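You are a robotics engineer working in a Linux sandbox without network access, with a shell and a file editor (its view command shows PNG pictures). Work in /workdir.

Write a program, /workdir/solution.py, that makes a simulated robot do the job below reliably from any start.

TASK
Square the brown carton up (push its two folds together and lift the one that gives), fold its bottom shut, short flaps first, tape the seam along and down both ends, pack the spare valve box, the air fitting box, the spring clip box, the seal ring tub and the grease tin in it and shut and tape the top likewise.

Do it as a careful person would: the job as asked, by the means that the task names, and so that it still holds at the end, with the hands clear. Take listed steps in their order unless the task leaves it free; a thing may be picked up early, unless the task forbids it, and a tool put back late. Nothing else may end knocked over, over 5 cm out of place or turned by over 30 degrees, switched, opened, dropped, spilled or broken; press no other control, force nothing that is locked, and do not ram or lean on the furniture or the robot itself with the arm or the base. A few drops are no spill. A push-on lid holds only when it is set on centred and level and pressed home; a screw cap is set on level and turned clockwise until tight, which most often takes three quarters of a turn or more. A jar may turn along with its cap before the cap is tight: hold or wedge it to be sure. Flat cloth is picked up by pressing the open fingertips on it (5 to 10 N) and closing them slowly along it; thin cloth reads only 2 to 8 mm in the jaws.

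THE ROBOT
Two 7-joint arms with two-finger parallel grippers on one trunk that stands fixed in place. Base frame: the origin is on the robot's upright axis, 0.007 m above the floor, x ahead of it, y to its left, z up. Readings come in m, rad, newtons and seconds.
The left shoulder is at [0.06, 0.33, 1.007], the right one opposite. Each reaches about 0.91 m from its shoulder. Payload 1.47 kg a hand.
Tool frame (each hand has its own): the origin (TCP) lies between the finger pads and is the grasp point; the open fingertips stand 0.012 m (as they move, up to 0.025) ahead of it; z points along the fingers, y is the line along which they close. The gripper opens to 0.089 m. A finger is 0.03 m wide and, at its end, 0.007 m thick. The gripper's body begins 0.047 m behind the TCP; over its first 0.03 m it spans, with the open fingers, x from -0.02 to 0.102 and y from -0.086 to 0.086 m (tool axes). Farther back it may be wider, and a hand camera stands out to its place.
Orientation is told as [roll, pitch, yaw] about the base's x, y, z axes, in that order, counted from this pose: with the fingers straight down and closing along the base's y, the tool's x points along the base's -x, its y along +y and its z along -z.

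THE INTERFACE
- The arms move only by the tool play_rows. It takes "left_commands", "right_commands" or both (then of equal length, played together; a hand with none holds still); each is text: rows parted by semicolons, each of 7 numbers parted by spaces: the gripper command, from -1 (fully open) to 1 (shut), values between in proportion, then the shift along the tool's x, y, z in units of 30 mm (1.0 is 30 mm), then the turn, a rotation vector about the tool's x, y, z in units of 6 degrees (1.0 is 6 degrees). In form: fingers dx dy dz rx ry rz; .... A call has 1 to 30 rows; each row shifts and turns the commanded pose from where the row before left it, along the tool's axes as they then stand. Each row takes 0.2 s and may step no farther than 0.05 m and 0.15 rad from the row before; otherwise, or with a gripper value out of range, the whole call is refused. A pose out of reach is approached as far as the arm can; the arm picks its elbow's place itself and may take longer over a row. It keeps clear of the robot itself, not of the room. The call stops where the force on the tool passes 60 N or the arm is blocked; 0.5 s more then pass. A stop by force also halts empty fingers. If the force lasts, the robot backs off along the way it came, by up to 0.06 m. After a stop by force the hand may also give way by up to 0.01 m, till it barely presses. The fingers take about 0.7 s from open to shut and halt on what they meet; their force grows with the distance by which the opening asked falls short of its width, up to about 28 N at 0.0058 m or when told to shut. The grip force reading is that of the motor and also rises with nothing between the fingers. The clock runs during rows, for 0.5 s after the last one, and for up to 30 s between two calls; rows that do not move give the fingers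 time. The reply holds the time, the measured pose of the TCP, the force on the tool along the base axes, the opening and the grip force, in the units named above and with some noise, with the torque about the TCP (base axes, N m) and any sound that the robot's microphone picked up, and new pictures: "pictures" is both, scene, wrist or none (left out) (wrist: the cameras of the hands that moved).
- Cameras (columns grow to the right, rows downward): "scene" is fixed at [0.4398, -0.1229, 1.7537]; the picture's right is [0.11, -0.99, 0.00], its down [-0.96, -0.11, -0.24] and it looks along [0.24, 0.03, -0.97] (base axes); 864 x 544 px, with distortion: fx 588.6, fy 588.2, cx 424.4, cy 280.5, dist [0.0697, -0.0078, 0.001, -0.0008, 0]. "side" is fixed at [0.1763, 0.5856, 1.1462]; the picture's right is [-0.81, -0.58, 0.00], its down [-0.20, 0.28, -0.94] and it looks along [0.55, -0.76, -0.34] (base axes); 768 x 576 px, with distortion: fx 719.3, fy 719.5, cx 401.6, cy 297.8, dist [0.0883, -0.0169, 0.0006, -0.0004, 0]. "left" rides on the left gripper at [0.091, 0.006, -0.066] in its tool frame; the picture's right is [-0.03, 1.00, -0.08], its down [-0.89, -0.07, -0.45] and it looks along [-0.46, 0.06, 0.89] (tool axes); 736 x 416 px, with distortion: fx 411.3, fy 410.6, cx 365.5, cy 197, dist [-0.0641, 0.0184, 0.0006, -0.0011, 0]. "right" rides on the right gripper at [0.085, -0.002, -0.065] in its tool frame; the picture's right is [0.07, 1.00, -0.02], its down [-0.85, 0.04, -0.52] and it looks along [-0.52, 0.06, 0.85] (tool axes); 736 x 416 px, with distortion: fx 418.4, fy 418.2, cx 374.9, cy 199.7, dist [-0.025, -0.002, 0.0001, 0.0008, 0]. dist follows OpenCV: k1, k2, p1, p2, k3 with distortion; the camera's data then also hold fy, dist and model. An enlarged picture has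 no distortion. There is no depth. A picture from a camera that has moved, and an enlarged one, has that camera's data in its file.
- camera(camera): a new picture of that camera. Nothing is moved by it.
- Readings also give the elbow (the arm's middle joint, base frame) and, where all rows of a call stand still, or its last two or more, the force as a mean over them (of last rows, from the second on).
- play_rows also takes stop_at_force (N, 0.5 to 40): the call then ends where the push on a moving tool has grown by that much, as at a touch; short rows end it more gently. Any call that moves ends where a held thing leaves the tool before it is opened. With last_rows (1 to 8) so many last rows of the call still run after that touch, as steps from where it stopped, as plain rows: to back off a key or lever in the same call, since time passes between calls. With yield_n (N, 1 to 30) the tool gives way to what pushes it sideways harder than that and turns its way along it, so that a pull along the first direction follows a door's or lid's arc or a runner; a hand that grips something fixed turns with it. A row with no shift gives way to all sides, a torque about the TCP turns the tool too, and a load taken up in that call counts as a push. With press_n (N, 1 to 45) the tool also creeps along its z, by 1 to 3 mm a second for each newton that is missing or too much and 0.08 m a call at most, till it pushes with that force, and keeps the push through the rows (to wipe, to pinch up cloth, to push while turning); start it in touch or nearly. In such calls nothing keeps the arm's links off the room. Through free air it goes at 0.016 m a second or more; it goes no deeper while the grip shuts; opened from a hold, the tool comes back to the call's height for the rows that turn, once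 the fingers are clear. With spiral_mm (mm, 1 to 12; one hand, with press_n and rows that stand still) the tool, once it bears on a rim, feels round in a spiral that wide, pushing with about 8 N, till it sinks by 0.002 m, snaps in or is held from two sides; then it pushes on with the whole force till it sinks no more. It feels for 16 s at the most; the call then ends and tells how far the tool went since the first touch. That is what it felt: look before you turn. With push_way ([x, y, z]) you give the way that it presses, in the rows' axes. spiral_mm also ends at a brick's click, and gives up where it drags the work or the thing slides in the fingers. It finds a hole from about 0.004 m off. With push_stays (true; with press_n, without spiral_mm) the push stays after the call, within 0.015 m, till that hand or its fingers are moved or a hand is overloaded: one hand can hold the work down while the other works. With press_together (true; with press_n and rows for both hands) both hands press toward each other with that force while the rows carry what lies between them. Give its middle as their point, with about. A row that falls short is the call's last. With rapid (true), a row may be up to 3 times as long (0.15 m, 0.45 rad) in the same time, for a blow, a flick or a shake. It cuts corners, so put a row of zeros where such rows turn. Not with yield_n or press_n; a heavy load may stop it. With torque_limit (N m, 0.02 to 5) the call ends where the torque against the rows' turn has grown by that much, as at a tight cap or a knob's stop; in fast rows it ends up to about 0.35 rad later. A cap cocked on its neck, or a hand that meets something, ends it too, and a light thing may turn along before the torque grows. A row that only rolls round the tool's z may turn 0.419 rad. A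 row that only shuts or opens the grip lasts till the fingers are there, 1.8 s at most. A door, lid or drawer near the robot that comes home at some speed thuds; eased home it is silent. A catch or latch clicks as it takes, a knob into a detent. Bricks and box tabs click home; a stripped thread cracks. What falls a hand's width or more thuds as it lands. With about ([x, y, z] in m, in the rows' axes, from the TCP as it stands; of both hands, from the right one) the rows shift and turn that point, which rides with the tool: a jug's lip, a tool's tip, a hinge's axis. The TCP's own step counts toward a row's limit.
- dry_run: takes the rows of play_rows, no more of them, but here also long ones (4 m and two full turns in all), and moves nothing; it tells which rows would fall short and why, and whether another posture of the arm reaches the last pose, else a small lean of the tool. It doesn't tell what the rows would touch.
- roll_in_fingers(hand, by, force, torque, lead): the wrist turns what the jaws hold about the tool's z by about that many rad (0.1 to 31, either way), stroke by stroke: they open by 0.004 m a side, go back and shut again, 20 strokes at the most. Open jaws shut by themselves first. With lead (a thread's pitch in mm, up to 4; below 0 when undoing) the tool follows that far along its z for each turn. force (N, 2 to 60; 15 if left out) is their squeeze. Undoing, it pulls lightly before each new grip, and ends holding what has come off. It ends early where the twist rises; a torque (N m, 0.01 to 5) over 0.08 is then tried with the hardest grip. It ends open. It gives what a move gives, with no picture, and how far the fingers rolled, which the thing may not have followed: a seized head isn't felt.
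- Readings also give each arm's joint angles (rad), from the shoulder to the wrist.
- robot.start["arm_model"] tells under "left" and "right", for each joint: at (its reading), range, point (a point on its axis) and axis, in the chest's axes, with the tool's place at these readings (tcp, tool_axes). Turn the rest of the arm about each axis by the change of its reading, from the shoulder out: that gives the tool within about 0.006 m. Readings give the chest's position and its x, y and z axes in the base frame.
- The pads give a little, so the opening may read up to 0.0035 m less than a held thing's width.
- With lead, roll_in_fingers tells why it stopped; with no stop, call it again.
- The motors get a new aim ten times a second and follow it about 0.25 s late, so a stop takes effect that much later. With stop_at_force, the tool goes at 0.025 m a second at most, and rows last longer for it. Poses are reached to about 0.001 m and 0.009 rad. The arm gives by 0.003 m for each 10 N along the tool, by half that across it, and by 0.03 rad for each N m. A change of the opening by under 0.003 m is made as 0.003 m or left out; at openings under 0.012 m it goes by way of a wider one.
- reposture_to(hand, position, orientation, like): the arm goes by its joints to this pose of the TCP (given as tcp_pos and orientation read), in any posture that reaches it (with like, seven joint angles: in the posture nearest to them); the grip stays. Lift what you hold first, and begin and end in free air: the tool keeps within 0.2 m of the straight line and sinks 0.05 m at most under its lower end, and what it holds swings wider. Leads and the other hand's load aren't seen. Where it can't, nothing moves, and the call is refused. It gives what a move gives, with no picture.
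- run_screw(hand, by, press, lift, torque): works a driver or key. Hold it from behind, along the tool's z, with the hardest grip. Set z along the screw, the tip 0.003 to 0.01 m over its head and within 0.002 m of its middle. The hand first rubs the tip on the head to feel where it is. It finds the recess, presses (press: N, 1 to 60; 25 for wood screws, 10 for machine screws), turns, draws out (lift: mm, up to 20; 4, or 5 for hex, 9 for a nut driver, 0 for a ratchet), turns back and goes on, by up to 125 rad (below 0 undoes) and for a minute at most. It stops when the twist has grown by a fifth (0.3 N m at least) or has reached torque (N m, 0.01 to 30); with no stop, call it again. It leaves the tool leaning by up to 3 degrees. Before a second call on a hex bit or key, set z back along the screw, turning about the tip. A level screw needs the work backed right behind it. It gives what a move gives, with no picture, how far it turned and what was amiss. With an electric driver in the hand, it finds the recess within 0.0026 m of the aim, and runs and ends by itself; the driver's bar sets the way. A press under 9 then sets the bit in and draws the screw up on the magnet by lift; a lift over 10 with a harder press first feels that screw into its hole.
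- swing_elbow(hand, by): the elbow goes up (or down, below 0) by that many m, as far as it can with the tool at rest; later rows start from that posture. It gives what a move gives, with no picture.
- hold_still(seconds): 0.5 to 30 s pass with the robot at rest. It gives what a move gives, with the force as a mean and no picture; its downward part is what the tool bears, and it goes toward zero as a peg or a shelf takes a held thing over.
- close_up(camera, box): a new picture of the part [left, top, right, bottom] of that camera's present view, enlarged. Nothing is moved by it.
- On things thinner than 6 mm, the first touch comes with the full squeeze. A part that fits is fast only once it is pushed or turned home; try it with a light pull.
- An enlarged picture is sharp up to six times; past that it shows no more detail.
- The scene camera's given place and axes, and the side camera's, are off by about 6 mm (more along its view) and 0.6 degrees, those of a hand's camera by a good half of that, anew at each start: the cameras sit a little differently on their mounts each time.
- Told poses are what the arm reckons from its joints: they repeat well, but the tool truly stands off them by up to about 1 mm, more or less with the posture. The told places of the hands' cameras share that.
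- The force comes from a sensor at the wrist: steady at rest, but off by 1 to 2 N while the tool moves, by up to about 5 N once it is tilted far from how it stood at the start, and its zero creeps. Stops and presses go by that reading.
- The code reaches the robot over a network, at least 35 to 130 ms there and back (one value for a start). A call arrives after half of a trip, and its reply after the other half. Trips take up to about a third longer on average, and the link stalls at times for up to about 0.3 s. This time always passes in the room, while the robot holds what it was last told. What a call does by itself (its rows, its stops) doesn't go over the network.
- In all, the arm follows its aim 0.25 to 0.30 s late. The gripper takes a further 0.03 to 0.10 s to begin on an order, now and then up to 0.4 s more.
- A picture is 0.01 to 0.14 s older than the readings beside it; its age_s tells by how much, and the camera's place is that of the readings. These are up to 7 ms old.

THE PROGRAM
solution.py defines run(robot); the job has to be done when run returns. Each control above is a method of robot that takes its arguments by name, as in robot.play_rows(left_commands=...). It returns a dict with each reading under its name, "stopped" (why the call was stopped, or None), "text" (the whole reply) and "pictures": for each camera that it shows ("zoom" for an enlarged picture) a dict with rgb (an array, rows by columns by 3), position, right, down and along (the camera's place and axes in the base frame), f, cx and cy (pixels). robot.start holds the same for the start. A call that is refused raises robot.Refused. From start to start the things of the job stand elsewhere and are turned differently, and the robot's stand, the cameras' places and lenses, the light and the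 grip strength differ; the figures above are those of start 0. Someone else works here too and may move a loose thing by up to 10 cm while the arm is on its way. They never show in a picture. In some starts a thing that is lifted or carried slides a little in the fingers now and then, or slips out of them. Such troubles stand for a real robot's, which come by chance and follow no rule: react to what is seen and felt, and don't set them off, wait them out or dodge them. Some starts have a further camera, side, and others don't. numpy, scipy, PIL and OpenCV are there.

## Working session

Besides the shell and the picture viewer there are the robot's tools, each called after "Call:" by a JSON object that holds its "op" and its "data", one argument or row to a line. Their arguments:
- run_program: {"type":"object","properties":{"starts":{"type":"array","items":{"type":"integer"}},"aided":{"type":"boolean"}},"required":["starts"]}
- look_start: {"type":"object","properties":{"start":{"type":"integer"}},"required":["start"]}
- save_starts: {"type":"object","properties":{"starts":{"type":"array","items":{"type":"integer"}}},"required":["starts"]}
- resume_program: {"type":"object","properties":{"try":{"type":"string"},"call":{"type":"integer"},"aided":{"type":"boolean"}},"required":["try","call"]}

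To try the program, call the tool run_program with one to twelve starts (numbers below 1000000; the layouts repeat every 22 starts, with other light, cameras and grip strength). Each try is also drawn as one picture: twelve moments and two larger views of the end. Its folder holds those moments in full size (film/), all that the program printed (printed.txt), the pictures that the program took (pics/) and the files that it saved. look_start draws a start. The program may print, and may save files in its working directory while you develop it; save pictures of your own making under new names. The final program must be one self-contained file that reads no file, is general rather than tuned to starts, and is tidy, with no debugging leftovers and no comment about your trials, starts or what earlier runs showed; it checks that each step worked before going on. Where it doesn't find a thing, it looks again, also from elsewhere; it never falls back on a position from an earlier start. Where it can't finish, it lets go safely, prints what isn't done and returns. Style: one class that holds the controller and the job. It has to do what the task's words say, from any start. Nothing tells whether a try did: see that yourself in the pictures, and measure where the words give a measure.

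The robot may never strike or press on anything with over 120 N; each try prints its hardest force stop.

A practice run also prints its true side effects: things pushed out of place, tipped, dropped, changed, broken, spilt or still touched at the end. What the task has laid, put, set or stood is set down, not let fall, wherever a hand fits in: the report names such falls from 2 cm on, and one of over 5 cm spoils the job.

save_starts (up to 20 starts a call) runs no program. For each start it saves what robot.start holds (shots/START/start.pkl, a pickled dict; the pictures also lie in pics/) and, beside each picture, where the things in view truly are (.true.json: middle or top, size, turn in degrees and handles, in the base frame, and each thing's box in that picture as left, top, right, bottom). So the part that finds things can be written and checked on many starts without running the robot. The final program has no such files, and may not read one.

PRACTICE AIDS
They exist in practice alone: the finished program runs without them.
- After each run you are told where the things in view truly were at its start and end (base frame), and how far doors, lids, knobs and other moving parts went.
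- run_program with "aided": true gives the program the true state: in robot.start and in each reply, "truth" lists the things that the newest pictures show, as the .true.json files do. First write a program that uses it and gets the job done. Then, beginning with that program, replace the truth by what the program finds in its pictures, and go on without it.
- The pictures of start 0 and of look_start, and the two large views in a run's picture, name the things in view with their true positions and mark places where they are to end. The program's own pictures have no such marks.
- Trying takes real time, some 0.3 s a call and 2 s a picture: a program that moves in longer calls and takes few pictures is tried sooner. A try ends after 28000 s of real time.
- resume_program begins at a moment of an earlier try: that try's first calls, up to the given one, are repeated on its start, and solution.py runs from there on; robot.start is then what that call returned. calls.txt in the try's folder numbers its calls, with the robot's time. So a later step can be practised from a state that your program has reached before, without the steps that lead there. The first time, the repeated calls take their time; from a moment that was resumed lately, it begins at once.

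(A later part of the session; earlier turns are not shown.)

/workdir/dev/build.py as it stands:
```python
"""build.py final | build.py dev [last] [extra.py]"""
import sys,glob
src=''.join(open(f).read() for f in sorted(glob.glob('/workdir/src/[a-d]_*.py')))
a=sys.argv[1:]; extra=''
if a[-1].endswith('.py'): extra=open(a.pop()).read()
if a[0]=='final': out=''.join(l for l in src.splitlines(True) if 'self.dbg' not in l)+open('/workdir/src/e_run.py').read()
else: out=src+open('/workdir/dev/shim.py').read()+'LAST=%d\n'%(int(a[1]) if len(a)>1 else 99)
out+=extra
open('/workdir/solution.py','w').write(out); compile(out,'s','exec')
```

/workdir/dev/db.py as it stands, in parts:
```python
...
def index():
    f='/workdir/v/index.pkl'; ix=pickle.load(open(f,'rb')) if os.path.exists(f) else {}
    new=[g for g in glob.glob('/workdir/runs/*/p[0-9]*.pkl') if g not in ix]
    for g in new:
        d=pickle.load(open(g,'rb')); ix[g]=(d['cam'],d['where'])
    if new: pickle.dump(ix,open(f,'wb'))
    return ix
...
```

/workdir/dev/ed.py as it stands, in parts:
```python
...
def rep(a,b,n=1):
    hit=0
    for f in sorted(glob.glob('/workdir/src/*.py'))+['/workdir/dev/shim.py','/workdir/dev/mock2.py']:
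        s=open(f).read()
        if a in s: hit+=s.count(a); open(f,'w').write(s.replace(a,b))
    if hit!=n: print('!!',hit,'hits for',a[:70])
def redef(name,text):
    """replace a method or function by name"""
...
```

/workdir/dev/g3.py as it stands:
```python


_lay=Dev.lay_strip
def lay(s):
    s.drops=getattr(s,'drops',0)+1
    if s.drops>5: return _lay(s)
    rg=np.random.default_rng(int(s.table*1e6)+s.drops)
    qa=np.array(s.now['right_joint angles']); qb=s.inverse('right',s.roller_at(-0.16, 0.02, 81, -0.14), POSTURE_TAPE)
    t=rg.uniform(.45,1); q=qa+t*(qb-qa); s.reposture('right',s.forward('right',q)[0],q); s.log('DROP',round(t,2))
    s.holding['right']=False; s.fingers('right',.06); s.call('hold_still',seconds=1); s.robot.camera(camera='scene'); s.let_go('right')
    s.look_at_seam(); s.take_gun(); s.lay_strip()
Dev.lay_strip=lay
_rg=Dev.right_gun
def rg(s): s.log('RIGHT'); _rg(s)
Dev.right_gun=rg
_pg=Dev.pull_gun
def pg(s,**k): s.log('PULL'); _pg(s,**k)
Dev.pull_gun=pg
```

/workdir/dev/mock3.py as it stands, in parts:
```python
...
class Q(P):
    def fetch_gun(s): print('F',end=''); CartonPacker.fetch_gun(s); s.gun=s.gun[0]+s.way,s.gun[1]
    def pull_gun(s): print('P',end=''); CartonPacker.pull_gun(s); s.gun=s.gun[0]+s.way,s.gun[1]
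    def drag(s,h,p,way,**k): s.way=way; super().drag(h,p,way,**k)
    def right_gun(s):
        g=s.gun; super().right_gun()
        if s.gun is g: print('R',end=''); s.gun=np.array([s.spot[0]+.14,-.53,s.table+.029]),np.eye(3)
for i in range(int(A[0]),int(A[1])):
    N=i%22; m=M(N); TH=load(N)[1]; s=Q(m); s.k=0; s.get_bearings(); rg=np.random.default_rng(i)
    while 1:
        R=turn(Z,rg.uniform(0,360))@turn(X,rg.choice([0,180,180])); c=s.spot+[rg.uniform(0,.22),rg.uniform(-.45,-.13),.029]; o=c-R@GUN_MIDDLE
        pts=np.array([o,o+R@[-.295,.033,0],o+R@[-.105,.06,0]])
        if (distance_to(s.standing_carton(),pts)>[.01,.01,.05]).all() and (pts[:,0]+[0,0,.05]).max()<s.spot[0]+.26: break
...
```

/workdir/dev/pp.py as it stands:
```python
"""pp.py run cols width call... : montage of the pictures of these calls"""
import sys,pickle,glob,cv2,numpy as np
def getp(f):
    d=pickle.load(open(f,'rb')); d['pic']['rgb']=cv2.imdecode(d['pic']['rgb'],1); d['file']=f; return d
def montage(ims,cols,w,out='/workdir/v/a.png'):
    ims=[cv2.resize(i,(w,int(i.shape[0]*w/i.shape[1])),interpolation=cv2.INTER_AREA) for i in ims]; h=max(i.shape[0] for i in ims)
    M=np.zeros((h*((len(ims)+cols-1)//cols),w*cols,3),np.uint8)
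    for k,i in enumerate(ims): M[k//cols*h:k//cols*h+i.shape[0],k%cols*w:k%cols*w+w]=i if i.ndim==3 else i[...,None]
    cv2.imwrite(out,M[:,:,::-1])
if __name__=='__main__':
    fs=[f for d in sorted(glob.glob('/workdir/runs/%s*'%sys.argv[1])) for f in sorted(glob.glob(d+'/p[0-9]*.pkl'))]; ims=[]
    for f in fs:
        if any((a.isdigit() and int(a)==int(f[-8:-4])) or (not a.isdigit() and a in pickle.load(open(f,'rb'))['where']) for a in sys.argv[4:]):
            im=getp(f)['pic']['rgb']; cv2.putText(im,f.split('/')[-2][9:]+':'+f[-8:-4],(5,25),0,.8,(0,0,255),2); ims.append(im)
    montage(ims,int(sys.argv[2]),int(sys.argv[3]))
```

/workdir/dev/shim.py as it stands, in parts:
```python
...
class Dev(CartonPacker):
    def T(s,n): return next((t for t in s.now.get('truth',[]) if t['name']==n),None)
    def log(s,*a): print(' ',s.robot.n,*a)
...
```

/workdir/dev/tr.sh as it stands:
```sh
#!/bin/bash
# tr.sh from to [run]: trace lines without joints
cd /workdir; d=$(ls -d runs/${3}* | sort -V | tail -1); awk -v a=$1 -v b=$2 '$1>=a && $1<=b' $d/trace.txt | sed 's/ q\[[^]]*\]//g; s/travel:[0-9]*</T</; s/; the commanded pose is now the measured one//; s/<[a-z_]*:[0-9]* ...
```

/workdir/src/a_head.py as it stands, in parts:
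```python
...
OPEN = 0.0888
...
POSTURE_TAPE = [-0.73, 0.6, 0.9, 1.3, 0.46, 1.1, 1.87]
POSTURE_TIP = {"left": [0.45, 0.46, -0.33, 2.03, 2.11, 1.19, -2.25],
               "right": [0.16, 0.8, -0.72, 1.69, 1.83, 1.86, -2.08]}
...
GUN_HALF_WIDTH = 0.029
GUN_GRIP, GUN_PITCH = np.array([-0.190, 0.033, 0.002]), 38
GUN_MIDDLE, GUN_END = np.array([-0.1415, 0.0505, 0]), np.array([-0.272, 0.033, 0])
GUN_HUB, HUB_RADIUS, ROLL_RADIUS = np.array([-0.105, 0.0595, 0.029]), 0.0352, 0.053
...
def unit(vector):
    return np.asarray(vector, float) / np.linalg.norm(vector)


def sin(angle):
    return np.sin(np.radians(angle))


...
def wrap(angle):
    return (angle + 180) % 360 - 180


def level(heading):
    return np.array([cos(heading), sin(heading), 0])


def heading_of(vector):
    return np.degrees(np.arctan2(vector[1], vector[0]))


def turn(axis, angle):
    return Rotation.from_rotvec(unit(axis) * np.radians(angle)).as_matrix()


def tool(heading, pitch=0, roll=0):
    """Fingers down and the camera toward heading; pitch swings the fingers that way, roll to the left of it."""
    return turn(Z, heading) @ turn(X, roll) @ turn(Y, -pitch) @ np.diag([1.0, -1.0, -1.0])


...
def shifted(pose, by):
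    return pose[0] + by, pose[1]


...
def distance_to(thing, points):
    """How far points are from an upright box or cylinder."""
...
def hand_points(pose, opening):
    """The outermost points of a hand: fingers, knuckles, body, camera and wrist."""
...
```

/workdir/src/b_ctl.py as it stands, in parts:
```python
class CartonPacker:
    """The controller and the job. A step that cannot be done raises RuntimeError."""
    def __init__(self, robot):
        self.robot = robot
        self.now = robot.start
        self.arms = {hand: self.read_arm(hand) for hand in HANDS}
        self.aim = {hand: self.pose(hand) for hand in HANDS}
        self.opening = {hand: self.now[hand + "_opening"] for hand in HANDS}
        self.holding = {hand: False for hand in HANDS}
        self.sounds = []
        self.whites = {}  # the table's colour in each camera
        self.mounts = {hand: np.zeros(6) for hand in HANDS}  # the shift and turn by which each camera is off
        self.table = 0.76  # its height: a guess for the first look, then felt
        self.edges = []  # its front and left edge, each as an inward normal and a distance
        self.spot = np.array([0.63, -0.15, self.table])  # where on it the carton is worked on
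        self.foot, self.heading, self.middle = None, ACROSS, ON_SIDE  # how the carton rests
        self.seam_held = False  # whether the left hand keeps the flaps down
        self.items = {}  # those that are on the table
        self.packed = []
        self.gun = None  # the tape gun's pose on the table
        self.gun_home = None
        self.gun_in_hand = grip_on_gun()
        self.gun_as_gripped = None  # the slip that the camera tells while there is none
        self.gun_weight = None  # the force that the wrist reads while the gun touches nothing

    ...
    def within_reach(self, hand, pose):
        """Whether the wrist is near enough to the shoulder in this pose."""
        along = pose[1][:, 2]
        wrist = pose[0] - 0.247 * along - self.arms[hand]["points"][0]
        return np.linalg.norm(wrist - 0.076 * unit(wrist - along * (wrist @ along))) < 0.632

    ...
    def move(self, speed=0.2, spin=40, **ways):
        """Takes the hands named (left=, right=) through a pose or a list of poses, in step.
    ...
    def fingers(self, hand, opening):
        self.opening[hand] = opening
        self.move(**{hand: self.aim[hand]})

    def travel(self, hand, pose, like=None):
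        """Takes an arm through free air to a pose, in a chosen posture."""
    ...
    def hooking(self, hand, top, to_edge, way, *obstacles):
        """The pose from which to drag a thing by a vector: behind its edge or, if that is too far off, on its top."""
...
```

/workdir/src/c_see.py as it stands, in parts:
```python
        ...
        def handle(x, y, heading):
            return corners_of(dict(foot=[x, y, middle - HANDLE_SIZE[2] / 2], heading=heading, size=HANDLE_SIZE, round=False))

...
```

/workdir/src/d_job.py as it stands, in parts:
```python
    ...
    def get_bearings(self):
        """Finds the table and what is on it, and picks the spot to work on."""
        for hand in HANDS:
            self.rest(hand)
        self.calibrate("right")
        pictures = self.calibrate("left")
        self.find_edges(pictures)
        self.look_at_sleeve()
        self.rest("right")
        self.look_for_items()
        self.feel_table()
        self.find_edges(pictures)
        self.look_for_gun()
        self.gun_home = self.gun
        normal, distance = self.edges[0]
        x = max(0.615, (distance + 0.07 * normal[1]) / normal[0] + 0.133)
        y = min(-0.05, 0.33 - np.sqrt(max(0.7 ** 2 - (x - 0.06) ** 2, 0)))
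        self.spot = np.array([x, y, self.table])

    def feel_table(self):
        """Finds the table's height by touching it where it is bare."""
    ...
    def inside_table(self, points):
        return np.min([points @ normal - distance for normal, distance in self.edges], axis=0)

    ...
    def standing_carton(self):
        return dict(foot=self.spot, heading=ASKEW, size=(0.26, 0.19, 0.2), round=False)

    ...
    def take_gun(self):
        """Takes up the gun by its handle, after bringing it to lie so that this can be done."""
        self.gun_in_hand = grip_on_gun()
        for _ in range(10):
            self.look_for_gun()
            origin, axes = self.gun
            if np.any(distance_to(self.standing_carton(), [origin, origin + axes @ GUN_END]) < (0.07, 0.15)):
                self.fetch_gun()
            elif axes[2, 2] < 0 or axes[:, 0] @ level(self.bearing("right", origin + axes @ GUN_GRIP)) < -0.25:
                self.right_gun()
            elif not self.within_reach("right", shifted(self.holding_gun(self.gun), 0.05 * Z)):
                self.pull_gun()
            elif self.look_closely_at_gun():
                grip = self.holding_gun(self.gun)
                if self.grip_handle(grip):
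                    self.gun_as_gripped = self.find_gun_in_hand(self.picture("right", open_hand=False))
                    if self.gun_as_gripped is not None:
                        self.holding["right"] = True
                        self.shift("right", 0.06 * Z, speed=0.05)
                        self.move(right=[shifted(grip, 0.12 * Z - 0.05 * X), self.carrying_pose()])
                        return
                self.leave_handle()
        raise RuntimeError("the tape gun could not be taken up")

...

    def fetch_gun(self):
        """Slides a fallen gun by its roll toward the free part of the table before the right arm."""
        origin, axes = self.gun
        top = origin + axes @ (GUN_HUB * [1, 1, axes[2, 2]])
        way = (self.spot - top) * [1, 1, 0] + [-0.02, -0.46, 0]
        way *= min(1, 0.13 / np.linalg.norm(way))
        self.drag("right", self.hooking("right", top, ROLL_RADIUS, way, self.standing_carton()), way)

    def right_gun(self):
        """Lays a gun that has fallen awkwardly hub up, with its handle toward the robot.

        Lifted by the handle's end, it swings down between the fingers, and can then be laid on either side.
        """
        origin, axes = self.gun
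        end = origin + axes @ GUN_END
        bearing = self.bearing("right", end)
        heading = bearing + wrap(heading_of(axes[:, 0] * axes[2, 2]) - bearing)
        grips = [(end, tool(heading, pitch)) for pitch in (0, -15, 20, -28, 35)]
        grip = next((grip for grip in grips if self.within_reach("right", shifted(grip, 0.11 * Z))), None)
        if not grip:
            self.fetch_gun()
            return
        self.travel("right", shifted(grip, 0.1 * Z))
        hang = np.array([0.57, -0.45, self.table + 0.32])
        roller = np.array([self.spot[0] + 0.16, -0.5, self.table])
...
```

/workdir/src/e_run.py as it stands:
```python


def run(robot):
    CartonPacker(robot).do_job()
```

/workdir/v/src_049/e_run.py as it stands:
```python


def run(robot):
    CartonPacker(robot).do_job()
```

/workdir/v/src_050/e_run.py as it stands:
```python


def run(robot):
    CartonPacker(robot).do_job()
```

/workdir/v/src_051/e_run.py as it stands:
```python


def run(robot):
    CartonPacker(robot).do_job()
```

```bash
cd /workdir; cp -r src v/src_054; cat dev/ed.py; cat > /tmp/e.py <<'E'
exec(open('/workdir/dev/ed.py').read())
redef('fetch_gun','''    def fetch_gun(self):
        """Brings a fallen gun toward the table's edge, and its handle toward the robot, as far as one grip allows."""
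        (origin, axes), carton = self.gun, self.standing_carton()
        point, middle, heading = origin + axes @ GUN_GRIP, origin + axes @ GUN_MIDDLE, heading_of(axes[:, 0])
        way, bearing = self.brink - middle, self.bearing("right", point)
        aside = wrap(2 * (heading - bearing)) / 2
        for pitch in (0, 20, GUN_PITCH):
            grip = point, tool(bearing + aside, pitch)
            if self.within_reach("right", shifted(grip, 0.1 * Z)) and distance_to(carton, hand_points(grip, OPEN)).min() > 0.01:
                break
        else:
            top, way = origin + axes @ (GUN_HUB * [1, 1, axes[2, 2]]), 0.1 * unit(way - 0.1 * Y)
            self.drag("right", self.hooking("right", top, ROLL_RADIUS, way, carton), way)
            return
        limit = 150 - 1.5 * pitch
        twist = np.clip(aside + wrap(heading_of(self.edges[0][0]) - 8 - heading), -limit, limit) - aside
        turns = [turn(Z, angle) for angle in np.linspace(0, twist, 6)]
        poses = [grip, shifted(grip, way * [0.3, 0.5, 0])]
        poses += [(self.brink + rotation @ (point - middle), rotation @ grip[1]) for rotation in turns]
        self.travel("right", shifted(grip, 0.1 * Z))
        if self.grip_handle(grip):
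            self.move(right=[shifted(pose, 0.012 * Z) for pose in poses] + poses[-1:], speed=0.1)
        self.leave_handle()
''')
redef('right_gun','''    def roll_gun_over(self):
        """Rolls over a gun that lies hub down at the table's edge, with the hand in line with its handle."""
        origin, axes = self.gun
        end, heading = origin + axes @ GUN_END, heading_of(axes[:, 0])
        self.travel("right", (end + 0.1 * Z, tool(heading, 90, -25)), POSTURE_ROLL)
        if self.grip_handle((end, tool(heading, 90, -5))):
            self.move(right=[(end + 0.027 * sin(roll) ** 0.5 * Z, tool(heading, 90, -roll)) for roll in range(20, 181, 20)])
        self.leave_handle()
''')
rep('''            if np.any(distance_to(self.standing_carton(), [origin, origin + axes @ GUN_END]) < (0.07, 0.15)):
                self.fetch_gun()
            elif axes[2, 2] < 0 or axes[:, 0] @ level(self.bearing("right", origin + axes @ GUN_GRIP)) < -0.25:
                self.right_gun()
''','''            end, flipped = origin + axes @ GUN_END, axes[2, 2] < 0
            if flipped and self.inside_table(end) < -0.03 and abs(heading_of(axes[:, 0]) + 8) < 15:
                self.roll_gun_over()
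            elif (flipped or axes[:, 0] @ level(self.bearing("right", origin + axes @ GUN_GRIP)) < -0.25
                  or np.any(distance_to(self.standing_carton(), [origin, end]) < (0.07, 0.13))):
                self.fetch_gun()
''')
rep('''        self.spot = np.array([x, y, self.table])
''','''        self.spot = np.array([x, y, self.table])
        self.brink = np.array([(distance + 0.085 + 0.55 * normal[1]) / normal[0], -0.55, self.table + GUN_HALF_WIDTH])
''')
rep('''        self.foot, self.heading, self.middle = None''','''        self.brink = None  # where by its front edge a fallen tape gun is brought
        self.foot, self.heading, self.middle = None''')
rep('''POSTURE_TIP = {''','''POSTURE_ROLL = [-1.3, 0.6, 0.5, 2.5, 2.3, 1.3, 2.6]
POSTURE_TIP = {''')
E
python3 /tmp/e.py; python3 - <<'E'
s=open('/workdir/dev/mock3.py').read()
a=s.index('    def fetch_gun'); b=s.index('for i in range(int')
s=s[:a]+'''    def fetch_gun(s):
        s.way=None; CartonPacker.fetch_gun(s)
        if s.way is not None: print('D',end=''); s.gun=s.gun[0]+s.way,s.gun[1]
        else: print('F',end='')
    def pull_gun(s): print('P',end=''); CartonPacker.pull_gun(s); s.gun=s.gun[0]+s.way,s.gun[1]
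    def drag(s,h,p,way,**k): s.way=way; super().drag(h,p,way,**k)
    def grip_handle(s,p): r=super().grip_handle(p); s.g0=p; return r
    def leave_handle(s):
        p,R=s.aim['right']; T=R@s.g0[1].T; G=T@s.gun[1]; s.gun=(p+T@(s.gun[0]-s.g0[0]))*[1,1,0]+(s.table+.029)*Z,turn(Z,heading_of(G[:,0]))@turn(X,180*(G[2,2]<0)); super().leave_handle()
    def roll_gun_over(s): print('R',end=''); super().roll_gun_over()
'''+s[b:]
open('/workdir/dev/mock3.py','w').write(s)
s=open('/workdir/dev/g3.py').read().replace('right_gun','roll_gun_over').replace("'RIGHT'","'ROLL'")
s+='''_fg=Dev.fetch_gun
def fg(s): s.log('FETCH'); _fg(s)
Dev.fetch_gun=fg
'''
open('/workdir/dev/g3.py','w').write(s)
E
for k in 0 1 2 3; do (python3 dev/mock3.py $((k*25)) $((k*25+25)) | grep -v jump > /tmp/m$k.txt) & done; wait; cat /tmp/m[0-3].txt | cut -c1-220 | head -50
```

```text
import glob
def rep(a,b,n=1):
    hit=0
    for f in sorted(glob.glob('/workdir/src/*.py'))+['/workdir/dev/shim.py','/workdir/dev/mock2.py']:
        s=open(f).read()
        if a in s: hit+=s.count(a); open(f,'w').write(s.replace(a,b))
    if hit!=n: print('!!',hit,'hits for',a[:70])
def redef(name,text):
    """replace a method or function by name"""
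    import re
    for f in sorted(glob.glob('/workdir/src/*.py')):
        s=open(f).read(); m=re.search(r'^( *)def %s\('%name,s,re.M)
        if m and len(m.group(1))<=4:
            e=re.compile(r'\n\n+(?= {0,%d}\S)'%len(m.group(1))).search(s,m.end())
            end=e.start() if e else len(s.rstrip('\n'))
            new=s[:m.start()]+text.strip('\n')+s[end:] if text.strip() else s[:m.start()].rstrip('\n')+s[end:]
            open(f,'w').write(new); return
    print('!! no def',name)
DF. FR    right hand out of reach row 4 err 0.028 q [-0.98 -0.33  0.02  3.14  2.39  1.37  0.2 ]

 11 [ 0.75 -0.53  0.79] 46 -1 a pose was out of reach ['roll_gun_over:14', 'roll_gun_over:1441', 'leave_handle:13']
FFR. FR    right hand out of reach row 3 err 0.013 q [-1.07 -0.07  0.04  3.14  2.35  1.53  0.04]

 13 [ 0.63 -0.41  0.79] -67 -1 a pose was out of reach ['roll_gun_over:14', 'roll_gun_over:1441', 'leave_handle:13']
FFR
 14 [ 0.74 -0.3   0.78] -129 -1 the right arm does not reach [ 0.37  -0.501  0.884] ['roll_gun_over:14', 'roll_gun_over:1438', 'travel:489']
FFR. FFR    right hand out of reach row 4 err 0.010 q [-1.01 -0.31  0.08  3.14  2.4   1.36  0.22]

 16 [ 0.64 -0.42  0.79] -156 -1 a pose was out of reach ['roll_gun_over:14', 'roll_gun_over:1441', 'leave_handle:13']
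F. F. FFR. FFR. FR. FFR. FFR. FFR    right hand out of reach row 4 err 0.020 q [-1.04 -0.31  0.04  3.14  2.33  1.39  0.21]

 24 [ 0.74 -0.38  0.79] 119 -1 a pose was out of reach ['roll_gun_over:14', 'roll_gun_over:1441', 'leave_handle:13']
. . FR. FFR. F. FR. DFFR    right hand out of reach row 4 err 0.028 q [-0.98 -0.33  0.02  3.14  2.39  1.37  0.2 ]

 33 [ 0.7  -0.3   0.79] -148 -1 a pose was out of reach ['roll_gun_over:14', 'roll_gun_over:1441', 'leave_handle:13']
. FR    right hand out of reach row 3 err 0.013 q [-1.07 -0.07  0.04  3.14  2.35  1.53  0.04]

 35 [ 0.62 -0.4   0.79] 35 -1 a pose was out of reach ['roll_gun_over:14', 'roll_gun_over:1441', 'leave_handle:13']
FFR
 36 [ 0.73 -0.38  0.78] -114 -1 the right arm does not reach [ 0.37  -0.501  0.884] ['roll_gun_over:14', 'roll_gun_over:1438', 'travel:489']
. FFR    right hand out of reach row 4 err 0.010 q [-1.01 -0.31  0.08  3.14  2.4   1.36  0.22]

 38 [ 0.73 -0.49  0.79] 179 -1 a pose was out of reach ['roll_gun_over:14', 'roll_gun_over:1441', 'leave_handle:13']
. DFFR. FFR. F. FR. FFR. FFR. 
. F. FR    right hand out of reach row 4 err 0.028 q [-0.98 -0.33  0.02  3.14  2.39  1.37  0.2 ]

 55 [ 0.67 -0.46  0.79] -60 -1 a pose was out of reach ['roll_gun_over:14', 'roll_gun_over:1441', 'leave_handle:13']
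DDDFR. FFR    right hand out of reach row 3 err 0.013 q [-1.07 -0.07  0.04  3.14  2.35  1.53  0.04]

 57 [ 0.65 -0.41  0.79] 142 -1 a pose was out of reach ['roll_gun_over:14', 'roll_gun_over:1441', 'leave_handle:13']
FFR
 58 [ 0.67 -0.48  0.78] 111 -1 the right arm does not reach [ 0.37  -0.501  0.884] ['roll_gun_over:14', 'roll_gun_over:1438', 'travel:489']
FFR. . FFR. FR. FFR. FR. FR. . FFR. FFR    right hand out of reach row 4 err 0.020 q [-1.04 -0.31  0.04  3.14  2.33  1.39  0.21]

 68 [ 0.65 -0.49  0.79] -171 -1 a pose was out of reach ['roll_gun_over:14', 'roll_gun_over:1441', 'leave_handle:13']
FR. FR. DDFFR. FR. FR. DFR. 
PF. FR. FR    right hand out of reach row 4 err 0.028 q [-0.98 -0.33  0.02  3.14  2.39  1.37  0.2 ]

 77 [ 0.68 -0.43  0.79] -77 -1 a pose was out of reach ['roll_gun_over:14', 'roll_gun_over:1441', 'leave_handle:13']
FFR. . D    right hand out of reach row 3 err 0.005 q [-0.64 -0.09  0.12  2.38  0.01  0.85 -3.03]

 80 [ 0.66 -0.34  0.78] -149 1 a pose was out of reach ['fetch_gun:6', 'fetch_gun:1432', 'leave_handle:13']
FFR. FR    right hand out of reach row 4 err 0.010 q [-1.01 -0.31  0.08  3.14  2.4   1.36  0.22]

 82 [ 0.79 -0.49  0.79] 38 -1 a pose was out of reach ['roll_gun_over:14', 'roll_gun_over:1441', 'leave_handle:13']
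. FR. FFR    right hand out of reach row 4 err 0.028 q [-0.98 -0.33  0.02  3.14  2.39  1.37  0.2 ]

 99 [ 0.75 -0.45  0.79] -139 -1 a pose was out of reach ['roll_gun_over:14', 'roll_gun_over:1441', 'leave_handle:13']
```

```bash
cd /workdir; cat > /tmp/e.py <<'E'
exec(open('/workdir/dev/ed.py').read())
rep("limit = 150 - 1.5 * pitch","limit = 130 - pitch")
redef('roll_gun_over','''    def roll_gun_over(self):
        """Rolls over a gun that lies hub down at the table's edge, with the hand in line with its handle."""
        def on_end(lift, roll, pitch=90):
            origin, axes = self.gun
            return origin + axes @ GUN_END + lift * Z, tool(heading_of(axes[:, 0]), pitch) @ turn(Z, -roll)

        self.travel("right", on_end(0.08, 35, 80), POSTURE_ROLL)
        if self.grip_handle(on_end(0, 8)):
            self.move(right=[on_end(0.027 * sin(roll) ** 0.5, roll) for roll in range(20, 181, 20)])
        self.fingers("right", 0.05)
        self.move(right=[shifted(self.aim["right"], 0.045 * Z), on_end(0.12, 90, 60)], speed=0.1)
''')
E
python3 /tmp/e.py; python3 - <<'E'
s=open('/workdir/dev/mock3.py').read()
s=s.replace("super().roll_gun_over()","super().roll_gun_over(); o,G=s.gun; H=G@turn(X,180); s.gun=o+(G-H)@GUN_END,H")
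open('/workdir/dev/mock3.py','w').write(s)
E
for k in 0 1 2 3; do (python3 dev/mock3.py $((k*25)) $((k*25+25)) | grep -v jump > /tmp/m$k.txt) & done; wait; cat /tmp/m[0-3].txt | cut -c1-220 | head -24
```

```text
. FFR
 14 [ 0.74 -0.3   0.78] -129 -1 the right arm does not reach [ 0.37  -0.501  0.864] ['roll_gun_over:14', 'roll_gun_over:1440', 'travel:489']
. 
. FFR
 36 [ 0.73 -0.38  0.78] -114 -1 the right arm does not reach [ 0.37  -0.501  0.864] ['roll_gun_over:14', 'roll_gun_over:1440', 'travel:489']
. F. FFFR. DFR. FR. DF. DFFR. FFR. F. FR. FFFR. FFFR. 
. FFR
 58 [ 0.67 -0.48  0.78] 111 -1 the right arm does not reach [ 0.37  -0.501  0.864] ['roll_gun_over:14', 'roll_gun_over:1440', 'travel:489']
. FR. FR. DDFFR. FR. FR. DFR. 
. 
```

```bash
cd /workdir; cat > /tmp/e.py <<'E'
exec(open('/workdir/dev/ed.py').read())
rep("self.brink = np.array([(distance + 0.085 + 0.55 * normal[1]) / normal[0], -0.55, self.table + GUN_HALF_WIDTH])","self.brink = (distance + 0.085) * normal + 0.56 * np.cross(normal, Z) + (self.table + GUN_HALF_WIDTH) * Z")
E
python3 /tmp/e.py
for k in 0 1 2 3; do (python3 dev/mock3.py $((k*25)) $((k*25+25))  > /tmp/m$k.txt) & done; wait; cat /tmp/m[0-3].txt | grep jump | head -5 | cut -c1-200; cat /tmp/m[0-3].txt | sed 's/   !jump.*$/J/' | tr '\n' ' ' | cut -c1-1500
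```

```text
FFR. FFR. DF. . DFFR. F. FFR. DFFR. FR. DF.    !jump right 2 [ 0.35  0.24 -0.56  2.35 -0.93 -0.33  0.81] [-0.5   0.14  0.3   2.29 -1.21 -0.15  1.  ]
DF. FR. FFR. FR. FFR. FFR. FFR. F. F. FFR. FFR. FR. FFR. FFR. FFFR. FR. FFR. F. . FR. FFR. F. FR. DFFR.    !jump right 1 [-0.48  0.15  0.47  2.48  0.23 -0.14 -0.3 ] [-0.53 -0.01  0.59  2.51  0.74 -0.0
FFR. FFR. DF. . DFFR. F. FFR. DFFR. FR. DF. J DF. FR. FFR. FR. FFR. FFR. FFR. F. F. FFR. FFR. FR. FFR. FFR. FFFR. FR. FFR. F. . FR. FFR. F. FR. DFFR. J . FR. FFR. . FFR. F. FFFR. DFR. FR. DF. DFFR. FFR. F. FR. FFFR. FFFR. FFFR. FR. F. DFR. F. FR. DDFFR. FFR. FFR. FFR. . FFFR. FR. FFR. FR. FR. . FFR. FFR. FR. FR. DDFFR. FR. FR. DFR. PF. FR. FR. FFR. . DF. FFFR. FR. FFFR. DF. FR. F. F. FR. FFR. F. DFFR. FFR. FR. DFFR. F. FFR. DFR. FR. FFR. 
```

```bash
cd /workdir; python3 dev/build.py dev 4 dev/g3.py; cat > dev/gl.sh <<'E'
#!/bin/bash
# gl.sh RUN: compact gun recovery logs
cd /workdir; for d in runs/$1_*; do echo; echo "== $d"; sed -n '/STEP 4/,$p' $d/log.txt | grep -v "carton \|inhand" | sed "s/^ *//; s/[()',]//g; s/[0-9]* gun //; s/DROP/\nDROP/" | tr '\n' ' ' | sed 's/DROP/\nDROP/g' | cut -c1-420; done
E
chmod +x dev/gl.sh
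```

```text
(no output)
```

Call:
{"op": "run_program", "data": {
  "starts": [139,145,147,144]
}}

```text
start 139: the program ran to its end; ended at 932 s after 564 calls; force stops 0; side effects: none; picture: runs/055_start139/film.png
truly, at the start (base frame, m): brown carton middle [0.712, -0.241, 0.765], turned -97.0 degrees; spare valve box middle [0.673, -0.025, 0.782], turned -178.0 degrees; brown carton inside top [0.668, -0.236, 0.852], turned -97.0 degrees; air fitting box middle [0.713, 0.207, 0.78], turned -108.0 degrees; spring clip box middle [0.542, 0.076, 0.778], turned 14.0 degrees; seal ring tub middle [0.535, -0.073, 0.784], turned -45.0 degrees; grease tin middle [0.806, 0.129, 0.78], turned -159.0 degrees; brown carton front bottom flap middle [0.619, -0.23, 0.765], turned to 0.0 degrees (shut 90.0, open 0.0); brown carton left bottom flap middle [0.627, -0.196, 0.772], turned to 0.0 degrees (shut 90.0, open 0.0); brown carton back bottom flap middle [0.598, -0.399, 0.775], turned to 0.0 degrees (shut 90.0, open 0.0); brown carton right bottom flap middle [0.598, -0.434, 0.768], turned to -0.0 degrees (shut 90.0, open 0.0); brown carton left wall middle [0.716, -0.207, 0.772], turned to 2.0 degrees (shut 90.0, open 0.0); brown carton back wall middle [0.691, -0.41, 0.775], turned to 178.0 degrees (shut 90.0, open 0.0)
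truly, at the end (base frame, m): brown carton middle [0.576, -0.16, 0.9], turned -33.0 degrees; spare valve box middle [0.625, 0.141, 0.782], turned 161.0 degrees; brown carton inside top [0.623, -0.087, 0.945], turned -33.0 degrees; air fitting box middle [0.713, 0.207, 0.78], turned -108.0 degrees; spring clip box middle [0.7, 0.305, 0.778], turned -2.0 degrees; seal ring tub middle [0.79, 0.318, 0.784], turned -6.0 degrees; grease tin middle [0.806, 0.129, 0.78], turned -159.0 degrees; brown carton back bottom flap middle [0.656, -0.046, 0.977], turned to 53.0 degrees (shut 90.0, open 0.0); brown carton left bottom flap middle [0.558, -0.047, 0.948], turned to 88.9 degrees (shut 90.0, open 0.0)
truly, parts that move: brown carton front bottom flap turns from 90 (shut) to 0 (open) degrees: 0 at the start, -0.2 to 90.3 on the way, 52.9 at the end; brown carton left bottom flap turns from 90 (shut) to 0 (open) degrees: 0 at the start, 0 to 102.9 on the way, 88.9 at the end; brown carton back bottom flap turns from 90 (shut) to 0 (open) degrees: 0 at the start, 0 to 90.3 on the way, 53 at the end; brown carton right bottom flap turns from 90 (shut) to 0 (open) degrees: -0 at the start, -0 to 95.2 on the way, 88.9 at the end; brown carton left wall turns from 90 (shut) to 0 (open) degrees: 2 at the start, 2 to 109.1 on the way, 87.8 at the end; brown carton back wall turns from 90 (shut) to 0 (open) degrees: 178 at the start, 45.1 to 178 on the way, 92.2 at the end; brown carton right wall turns from 90 (shut) to 0 (open) degrees: 2 at the start, 2 to 134.9 on the way, 87.8 at the end; brown carton back top flap turns from 90 (shut) to 0 (open) degrees: 0 at the start, 0 to 0.3 on the way, 0.3 at the end

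start 145: the program ran to its end; ended at 803 s after 472 calls; force stops 0; side effects: none; picture: runs/055_start145/film.png
truly, at the start (base frame, m): brown carton middle [0.645, -0.269, 0.762], turned -89.0 degrees; spare valve box middle [0.644, -0.073, 0.779], turned -14.0 degrees; brown carton inside top [0.6, -0.27, 0.849], turned -89.0 degrees; air fitting box middle [0.718, 0.164, 0.777], turned -171.0 degrees; spring clip box middle [0.594, 0.036, 0.775], turned -144.0 degrees; seal ring tub middle [0.539, -0.107, 0.781], turned -43.0 degrees; grease tin middle [0.712, 0.035, 0.777], turned 114.0 degrees; brown carton back bottom flap middle [0.555, -0.441, 0.772], turned to 0.0 degrees (shut 90.0, open 0.0); brown carton right bottom flap middle [0.56, -0.476, 0.765], turned to -0.0 degrees (shut 90.0, open 0.0); brown carton front bottom flap middle [0.551, -0.271, 0.762], turned to 0.0 degrees (shut 90.0, open 0.0); brown carton left bottom flap middle [0.554, -0.236, 0.769], turned to 0.0 degrees (shut 90.0, open 0.0); brown carton back wall middle [0.649, -0.439, 0.772], turned to 178.0 degrees (shut 90.0, open 0.0); brown carton right wall middle [0.65, -0.474, 0.765], turned to 2.0 degrees (shut 90.0, open 0.0); brown carton left wall middle [0.644, -0.234, 0.769], turned to 2.0 degrees (shut 90.0, open 0.0); brown carton back top flap middle [0.743, -0.436, 0.772], turned to 0.0 degrees (shut 90.0, open 0.0); brown carton right top flap middle [0.74, -0.472, 0.765], turned to -0.0 degrees (shut 90.0, open 0.0)
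truly, at the end (base frame, m): brown carton middle [0.585, -0.159, 0.897], turned -32.0 degrees; spare valve box middle [0.67, 0.32, 0.779], turned -1.0 degrees; brown carton inside top [0.632, -0.085, 0.941], turned -32.0 degrees; air fitting box middle [0.718, 0.164, 0.777], turned -171.0 degrees; spring clip box middle [0.732, 0.244, 0.775], turned 173.0 degrees; seal ring tub middle [0.79, 0.304, 0.781], turned 28.0 degrees; grease tin middle [0.641, 0.229, 0.777], turned 128.0 degrees; brown carton back bottom flap middle [0.665, -0.044, 0.974], turned to 53.0 degrees (shut 90.0, open 0.0); brown carton left bottom flap middle [0.567, -0.046, 0.944], turned to 88.9 degrees (shut 90.0, open 0.0)
truly, parts that move: brown carton back bottom flap turns from 90 (shut) to 0 (open) degrees: 0 at the start, 0 to 90.3 on the way, 53 at the end; brown carton right bottom flap turns from 90 (shut) to 0 (open) degrees: -0 at the start, -0.1 to 95.5 on the way, 88.9 at the end; brown carton front bottom flap turns from 90 (shut) to 0 (open) degrees: 0 at the start, -0.1 to 90.3 on the way, 53 at the end; brown carton left bottom flap turns from 90 (shut) to 0 (open) degrees: 0 at the start, 0 to 99.5 on the way, 88.9 at the end; brown carton back wall turns from 90 (shut) to 0 (open) degrees: 178 at the start, 45 to 178 on the way, 92.2 at the end; brown carton right wall turns from 90 (shut) to 0 (open) degrees: 2 at the start, 2 to 135 on the way, 87.8 at the end; brown carton left wall turns from 90 (shut) to 0 (open) degrees: 2 at the start, 2 to 103 on the way, 87.8 at the end; brown carton back top flap turns from 90 (shut) to 0 (open) degrees: 0 at the start, 0 to 0.3 on the way, -0 at the end

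start 147: the program ran to its end; ended at 478 s after 286 calls; force stops 0; side effects: none; picture: runs/055_start147/film.png
truly, at the start (base frame, m): brown carton middle [0.695, -0.15, 0.766], turned -95.0 degrees; spare valve box middle [0.619, 0.266, 0.783], turned -74.0 degrees; brown carton inside top [0.65, -0.146, 0.852], turned -95.0 degrees; air fitting box middle [0.541, 0.183, 0.781], turned 19.0 degrees; spring clip box middle [0.651, 0.119, 0.779], turned -48.0 degrees; seal ring tub middle [0.549, 0.089, 0.784], turned 90.0 degrees; grease tin middle [0.818, 0.246, 0.78], turned 179.0 degrees; brown carton front bottom flap middle [0.601, -0.142, 0.766], turned to -0.0 degrees (shut 90.0, open 0.0); brown carton back bottom flap middle [0.587, -0.311, 0.775], turned to 0.0 degrees (shut 90.0, open 0.0); brown carton left bottom flap middle [0.608, -0.107, 0.773], turned to 0.0 degrees (shut 90.0, open 0.0); brown carton right bottom flap middle [0.588, -0.346, 0.769], turned to -0.0 degrees (shut 90.0, open 0.0); brown carton left wall middle [0.698, -0.115, 0.773], turned to 2.0 degrees (shut 90.0, open 0.0); brown carton back wall middle [0.68, -0.319, 0.775], turned to 178.0 degrees (shut 90.0, open 0.0); brown carton right wall middle [0.677, -0.354, 0.769], turned to 2.0 degrees (shut 90.0, open 0.0); brown carton left top flap middle [0.787, -0.122, 0.773], turned to 0.0 degrees (shut 90.0, open 0.0); brown carton front top flap middle [0.788, -0.158, 0.766], turned to -0.0 degrees (shut 90.0, open 0.0)
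truly, at the end (base frame, m): brown carton middle [0.606, -0.132, 0.9], turned -32.0 degrees; spare valve box middle [0.619, 0.266, 0.783], turned -74.0 degrees; brown carton inside top [0.652, -0.059, 0.945], turned -32.0 degrees; air fitting box middle [0.541, 0.183, 0.781], turned 19.0 degrees; spring clip box middle [0.759, 0.184, 0.779], turned -12.0 degrees; seal ring tub middle [0.79, 0.334, 0.784], turned 117.0 degrees; grease tin middle [0.818, 0.246, 0.78], turned 179.0 degrees; brown carton left bottom flap middle [0.586, -0.018, 0.949], turned to 88.1 degrees (shut 90.0, open 0.0); brown carton back bottom flap middle [0.682, -0.015, 0.977], turned to 52.5 degrees (shut 90.0, open 0.0); brown carton left wall middle [0.549, 0.005, 0.9], turned to 89.0 degrees (shut 90.0, open 0.0)
truly, parts that move: brown carton front bottom flap turns from 90 (shut) to 0 (open) degrees: -0 at the start, -1.1 to 90.3 on the way, 52.5 at the end; brown carton back bottom flap turns from 90 (shut) to 0 (open) degrees: 0 at the start, 0 to 90.3 on the way, 52.5 at the end; brown carton left bottom flap turns from 90 (shut) to 0 (open) degrees: 0 at the start, 0 to 100 on the way, 88.1 at the end; brown carton right bottom flap turns from 90 (shut) to 0 (open) degrees: -0 at the start, -0 to 95.5 on the way, 88.2 at the end; brown carton left wall turns from 90 (shut) to 0 (open) degrees: 2 at the start, 2 to 110.1 on the way, 89 at the end; brown carton back wall turns from 90 (shut) to 0 (open) degrees: 178 at the start, 45 to 178 on the way, 91 at the end; brown carton right wall turns from 90 (shut) to 0 (open) degrees: 2 at the start, 2 to 135 on the way, 89 at the end; brown carton left top flap turns from 90 (shut) to 0 (open) degrees: 0 at the start, 0 to 0 on the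 way, 0 at the end

start 144: the program ran to its end; ended at 898 s after 561 calls; force stops 0; side effects: none; picture: runs/055_start144/film.png
truly, at the start (base frame, m): brown carton middle [0.632, -0.202, 0.767], turned -52.0 degrees; spare valve box middle [0.698, 0.231, 0.784], turned 85.0 degrees; brown carton inside top [0.597, -0.229, 0.854], turned -52.0 degrees; air fitting box middle [0.609, 0.255, 0.782], turned -54.0 degrees; spring clip box middle [0.739, 0.089, 0.78], turned -69.0 degrees; seal ring tub middle [0.602, 0.034, 0.785], turned -11.0 degrees; grease tin middle [0.558, 0.116, 0.781], turned 151.0 degrees; brown carton left bottom flap middle [0.539, -0.229, 0.774], turned to 0.0 degrees (shut 90.0, open 0.0); brown carton front bottom flap middle [0.558, -0.259, 0.767], turned to 0.0 degrees (shut 90.0, open 0.0); brown carton left wall middle [0.61, -0.174, 0.774], turned to 2.0 degrees (shut 90.0, open 0.0)
truly, at the end (base frame, m): brown carton middle [0.6, -0.166, 0.902], turned -35.0 degrees; spare valve box middle [0.698, 0.231, 0.784], turned 85.0 degrees; brown carton inside top [0.649, -0.095, 0.946], turned -35.0 degrees; air fitting box middle [0.609, 0.255, 0.782], turned -54.0 degrees; spring clip box middle [0.789, 0.366, 0.78], turned 3.0 degrees; seal ring tub middle [0.776, 0.274, 0.785], turned 13.0 degrees; grease tin middle [0.67, 0.35, 0.781], turned 176.0 degrees; brown carton left bottom flap middle [0.585, -0.05, 0.95], turned to 87.7 degrees (shut 90.0, open 0.0); brown carton back bottom flap middle [0.68, -0.052, 0.979], turned to 52.2 degrees (shut 90.0, open 0.0)
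truly, parts that move: brown carton left bottom flap turns from 90 (shut) to 0 (open) degrees: 0 at the start, -0.1 to 98.8 on the way, 87.7 at the end; brown carton front bottom flap turns from 90 (shut) to 0 (open) degrees: 0 at the start, -0.3 to 90.3 on the way, 52.3 at the end; brown carton left wall turns from 90 (shut) to 0 (open) degrees: 2 at the start, 2 to 135 on the way, 89.6 at the end; brown carton back bottom flap turns from 90 (shut) to 0 (open) degrees: 0 at the start, 0 to 90.3 on the way, 52.2 at the end; brown carton back wall turns from 90 (shut) to 0 (open) degrees: 178 at the start, 45 to 178 on the way, 90.4 at the end; brown carton back top flap turns from 90 (shut) to 0 (open) degrees: 0 at the start, -0.2 to 0.5 on the way, 0.2 at the end; brown carton right top flap turns from 90 (shut) to 0 (open) degrees: -0 at the start, -0 to 0.2 on the way, 0.1 at the end; brown carton front top flap turns from 90 (shut) to 0 (open) degrees: 0 at the start, -0.4 to 0.8 on the way, 0.7 at the end
```

```bash
cd /workdir; dev/gl.sh 055; grep -c "thud" runs/055*/trace.txt; grep "leant\|passed its" runs/055*/trace.txt | cut -c1-200
```

```text
== runs/055_start139
STEP 4 tape_seam call 193 t 358 [752 -629] 1 1 [754 -630] 0 1 207  
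DROP 0.75 [765 -385] -176 -1 217 FETCH [760 -386] -175 -1 225 FETCH [747 -395] -174 -1 233 FETCH [739 -401] -172 -1 241 FETCH [617 -521] -76 -1 251 FETCH [619 -521] -77 -1 259 FETCH [622 -522] -78 -1 267 FETCH [631 -521] -79 -1 275 FETCH [637 -519] -81 -1 283 FETCH [641 -519] -83 -1 291 FETCH ! 296 the tapecould not be taken up take_gun:1375<lay:1770<tape_seam:1544 [643 -519] -84 -1 305 FETCH [646 -521] -85 -1 313 FE

== runs/055_start144
STEP 4 tape_seam call 196 t 364 [764 -557] 6 1 [764 -558] 5 1 210  
DROP 0.68 [801 -364] -159 -1 220 FETCH [801 -362] -159 -1 228 FETCH [801 -362] -159 -1 236 FETCH [800 -363] -159 -1 244 FETCH [799 -363] -158 -1 252 FETCH [799 -363] -158 -1 260 FETCH [800 -363] -158 -1 268 FETCH [799 -364] -158 -1 276 FETCH [799 -364] -158 -1 284 FETCH [798 -365] -158 -1 292 FETCH ! 297 the tapecould not be taken up take_gun:1375<lay:1770<tape_seam:1544 [799 -365] -157 -1 306 FETCH [796 -365] -157 -

== runs/055_start145
STEP 4 tape_seam call 194 t 378 [659 -686] -28 1 [655 -684] -28 1 208  
DROP 0.59 [698 -320] -127 -1 218 FETCH [713 -318] -126 -1 226 FETCH [723 -321] -129 -1 234 FETCH [731 -325] -130 -1 242 FETCH [734 -328] -132 -1 250 FETCH [741 -330] -133 -1 258 FETCH [746 -333] -134 -1 266 FETCH [912 -1004] -32 1 274 PULL ! 274 a thing lies where the fingers cannot get at it hooking:524<pull_gun:1408<pg:1776 [748 -340] -140 -1 280 FETCH [754 -344] -141 -1 288 FETCH [759 -344] -141 -1 296 FETCH [763 

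== runs/055_start147
STEP 4 tape_seam call 170 t 315 [776 -517] -24 1 [779 -515] -24 1 184  
DROP 0.77 [770 -215] -148 1 194 FETCH [739 -312] -137 1 203 FETCH [631 -504] -65 1 [632 -504] -65 1 222  
DROP 0.75 None None None None None ! 240 the tapewas not found look_for_gun:801<take_gun:1355<lay:1770 None None None None None ! 254 the tapewas not found look_for_gun:801<take_gun:1355<tape_seam:1543 None None None None None ! 268 the tapewas not found look_for_gun:801<take_gun:1355<tape_seam:1543 None None None None None ! 282 the tapewas not found look_for_gun:801<take_gun:1355<tape_seam:1543 Stopped: the tapewas
runs/055_start139/trace.txt:1
runs/055_start144/trace.txt:1
runs/055_start145/trace.txt:1
runs/055_start147/trace.txt:2
```

```bash
cd /workdir; (dev/tr.sh 218 222 055_start139; dev/tr.sh 252 256 055_start139; dev/tr.sh 221 224 055_start144; dev/tr.sh 219 222 055_start145) | sed 's/l p\[[^r]* r p/r p/'; python3 - <<'E'
import sys,glob; sys.path.insert(0,'dev')
from pp import *
ims=[getp(f)['pic']['rgb'] for f in ['runs/055_start139/p0251.pkl','runs/055_start144/p0220.pkl','runs/055_start145/p0266.pkl','runs/055_start147/p0232.pkl']]
montage(ims,2,600)
E
```

```text
218 398 T r p[815 -399 891] F[-1.3 -0.6 1.4] o89.0/0 
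219 401 grip_handle:1380 r p[814 -400 836] F[-0.3 -0.2 2.3] o49.9/1 
220 402 grip_handle:1381 r p[814 -400 834] F[-1.6 -0.7 0.9] o49.6/0  TOUCH
221 402 fingers:483 r p[815 -400 835] F[-1.7 -0.5 1.0] o49.6/0 
222 404 leave_handle:1390 r p[774 -400 965] F[-1.8 -0.8 1.3] o49.6/0 
252 458 T r p[622 -470 891] F[-0.6 -0.3 0.3] o89.0/0 
253 459 grip_handle:1380 r p[622 -470 840] F[-1.0 0.2 6.6] o49.9/1 
254 460 grip_handle:1381 r p[622 -470 840] F[0.0 -0.1 1.6] o49.6/0  TOUCH
255 461 fingers:483 r p[621 -469 840] F[-0.4 -0.3 0.8] o49.6/0 
256 463 leave_handle:1390 r p[582 -470 969] F[-0.6 0.1 -0.1] o49.6/0 
221 404 T r p[853 -362 892] F[0.4 0.1 -0.1] o88.7/0 
222 405 grip_handle:1380 r p[852 -362 838] F[0.7 0.2 0.2] o49.5/0 
223 406 grip_handle:1381 r p[852 -364 834] F[0.6 0.3 0.6] o49.5/0  TOUCH
224 407 fingers:483 r p[852 -364 835] F[0.7 0.1 0.3] o49.5/0 
219 420 T r p[741 -292 887] F[-0.1 0.3 0.1] o88.8/0 
220 421 grip_handle:1380 r p[742 -292 837] F[0.2 0.4 5.8] o49.9/1 
221 422 grip_handle:1381 r p[742 -292 838] F[0.4 0.1 1.4] o49.7/0  TOUCH
222 423 fingers:483 r p[741 -292 837] F[1.1 1.2 2.3] o49.9/0 
```

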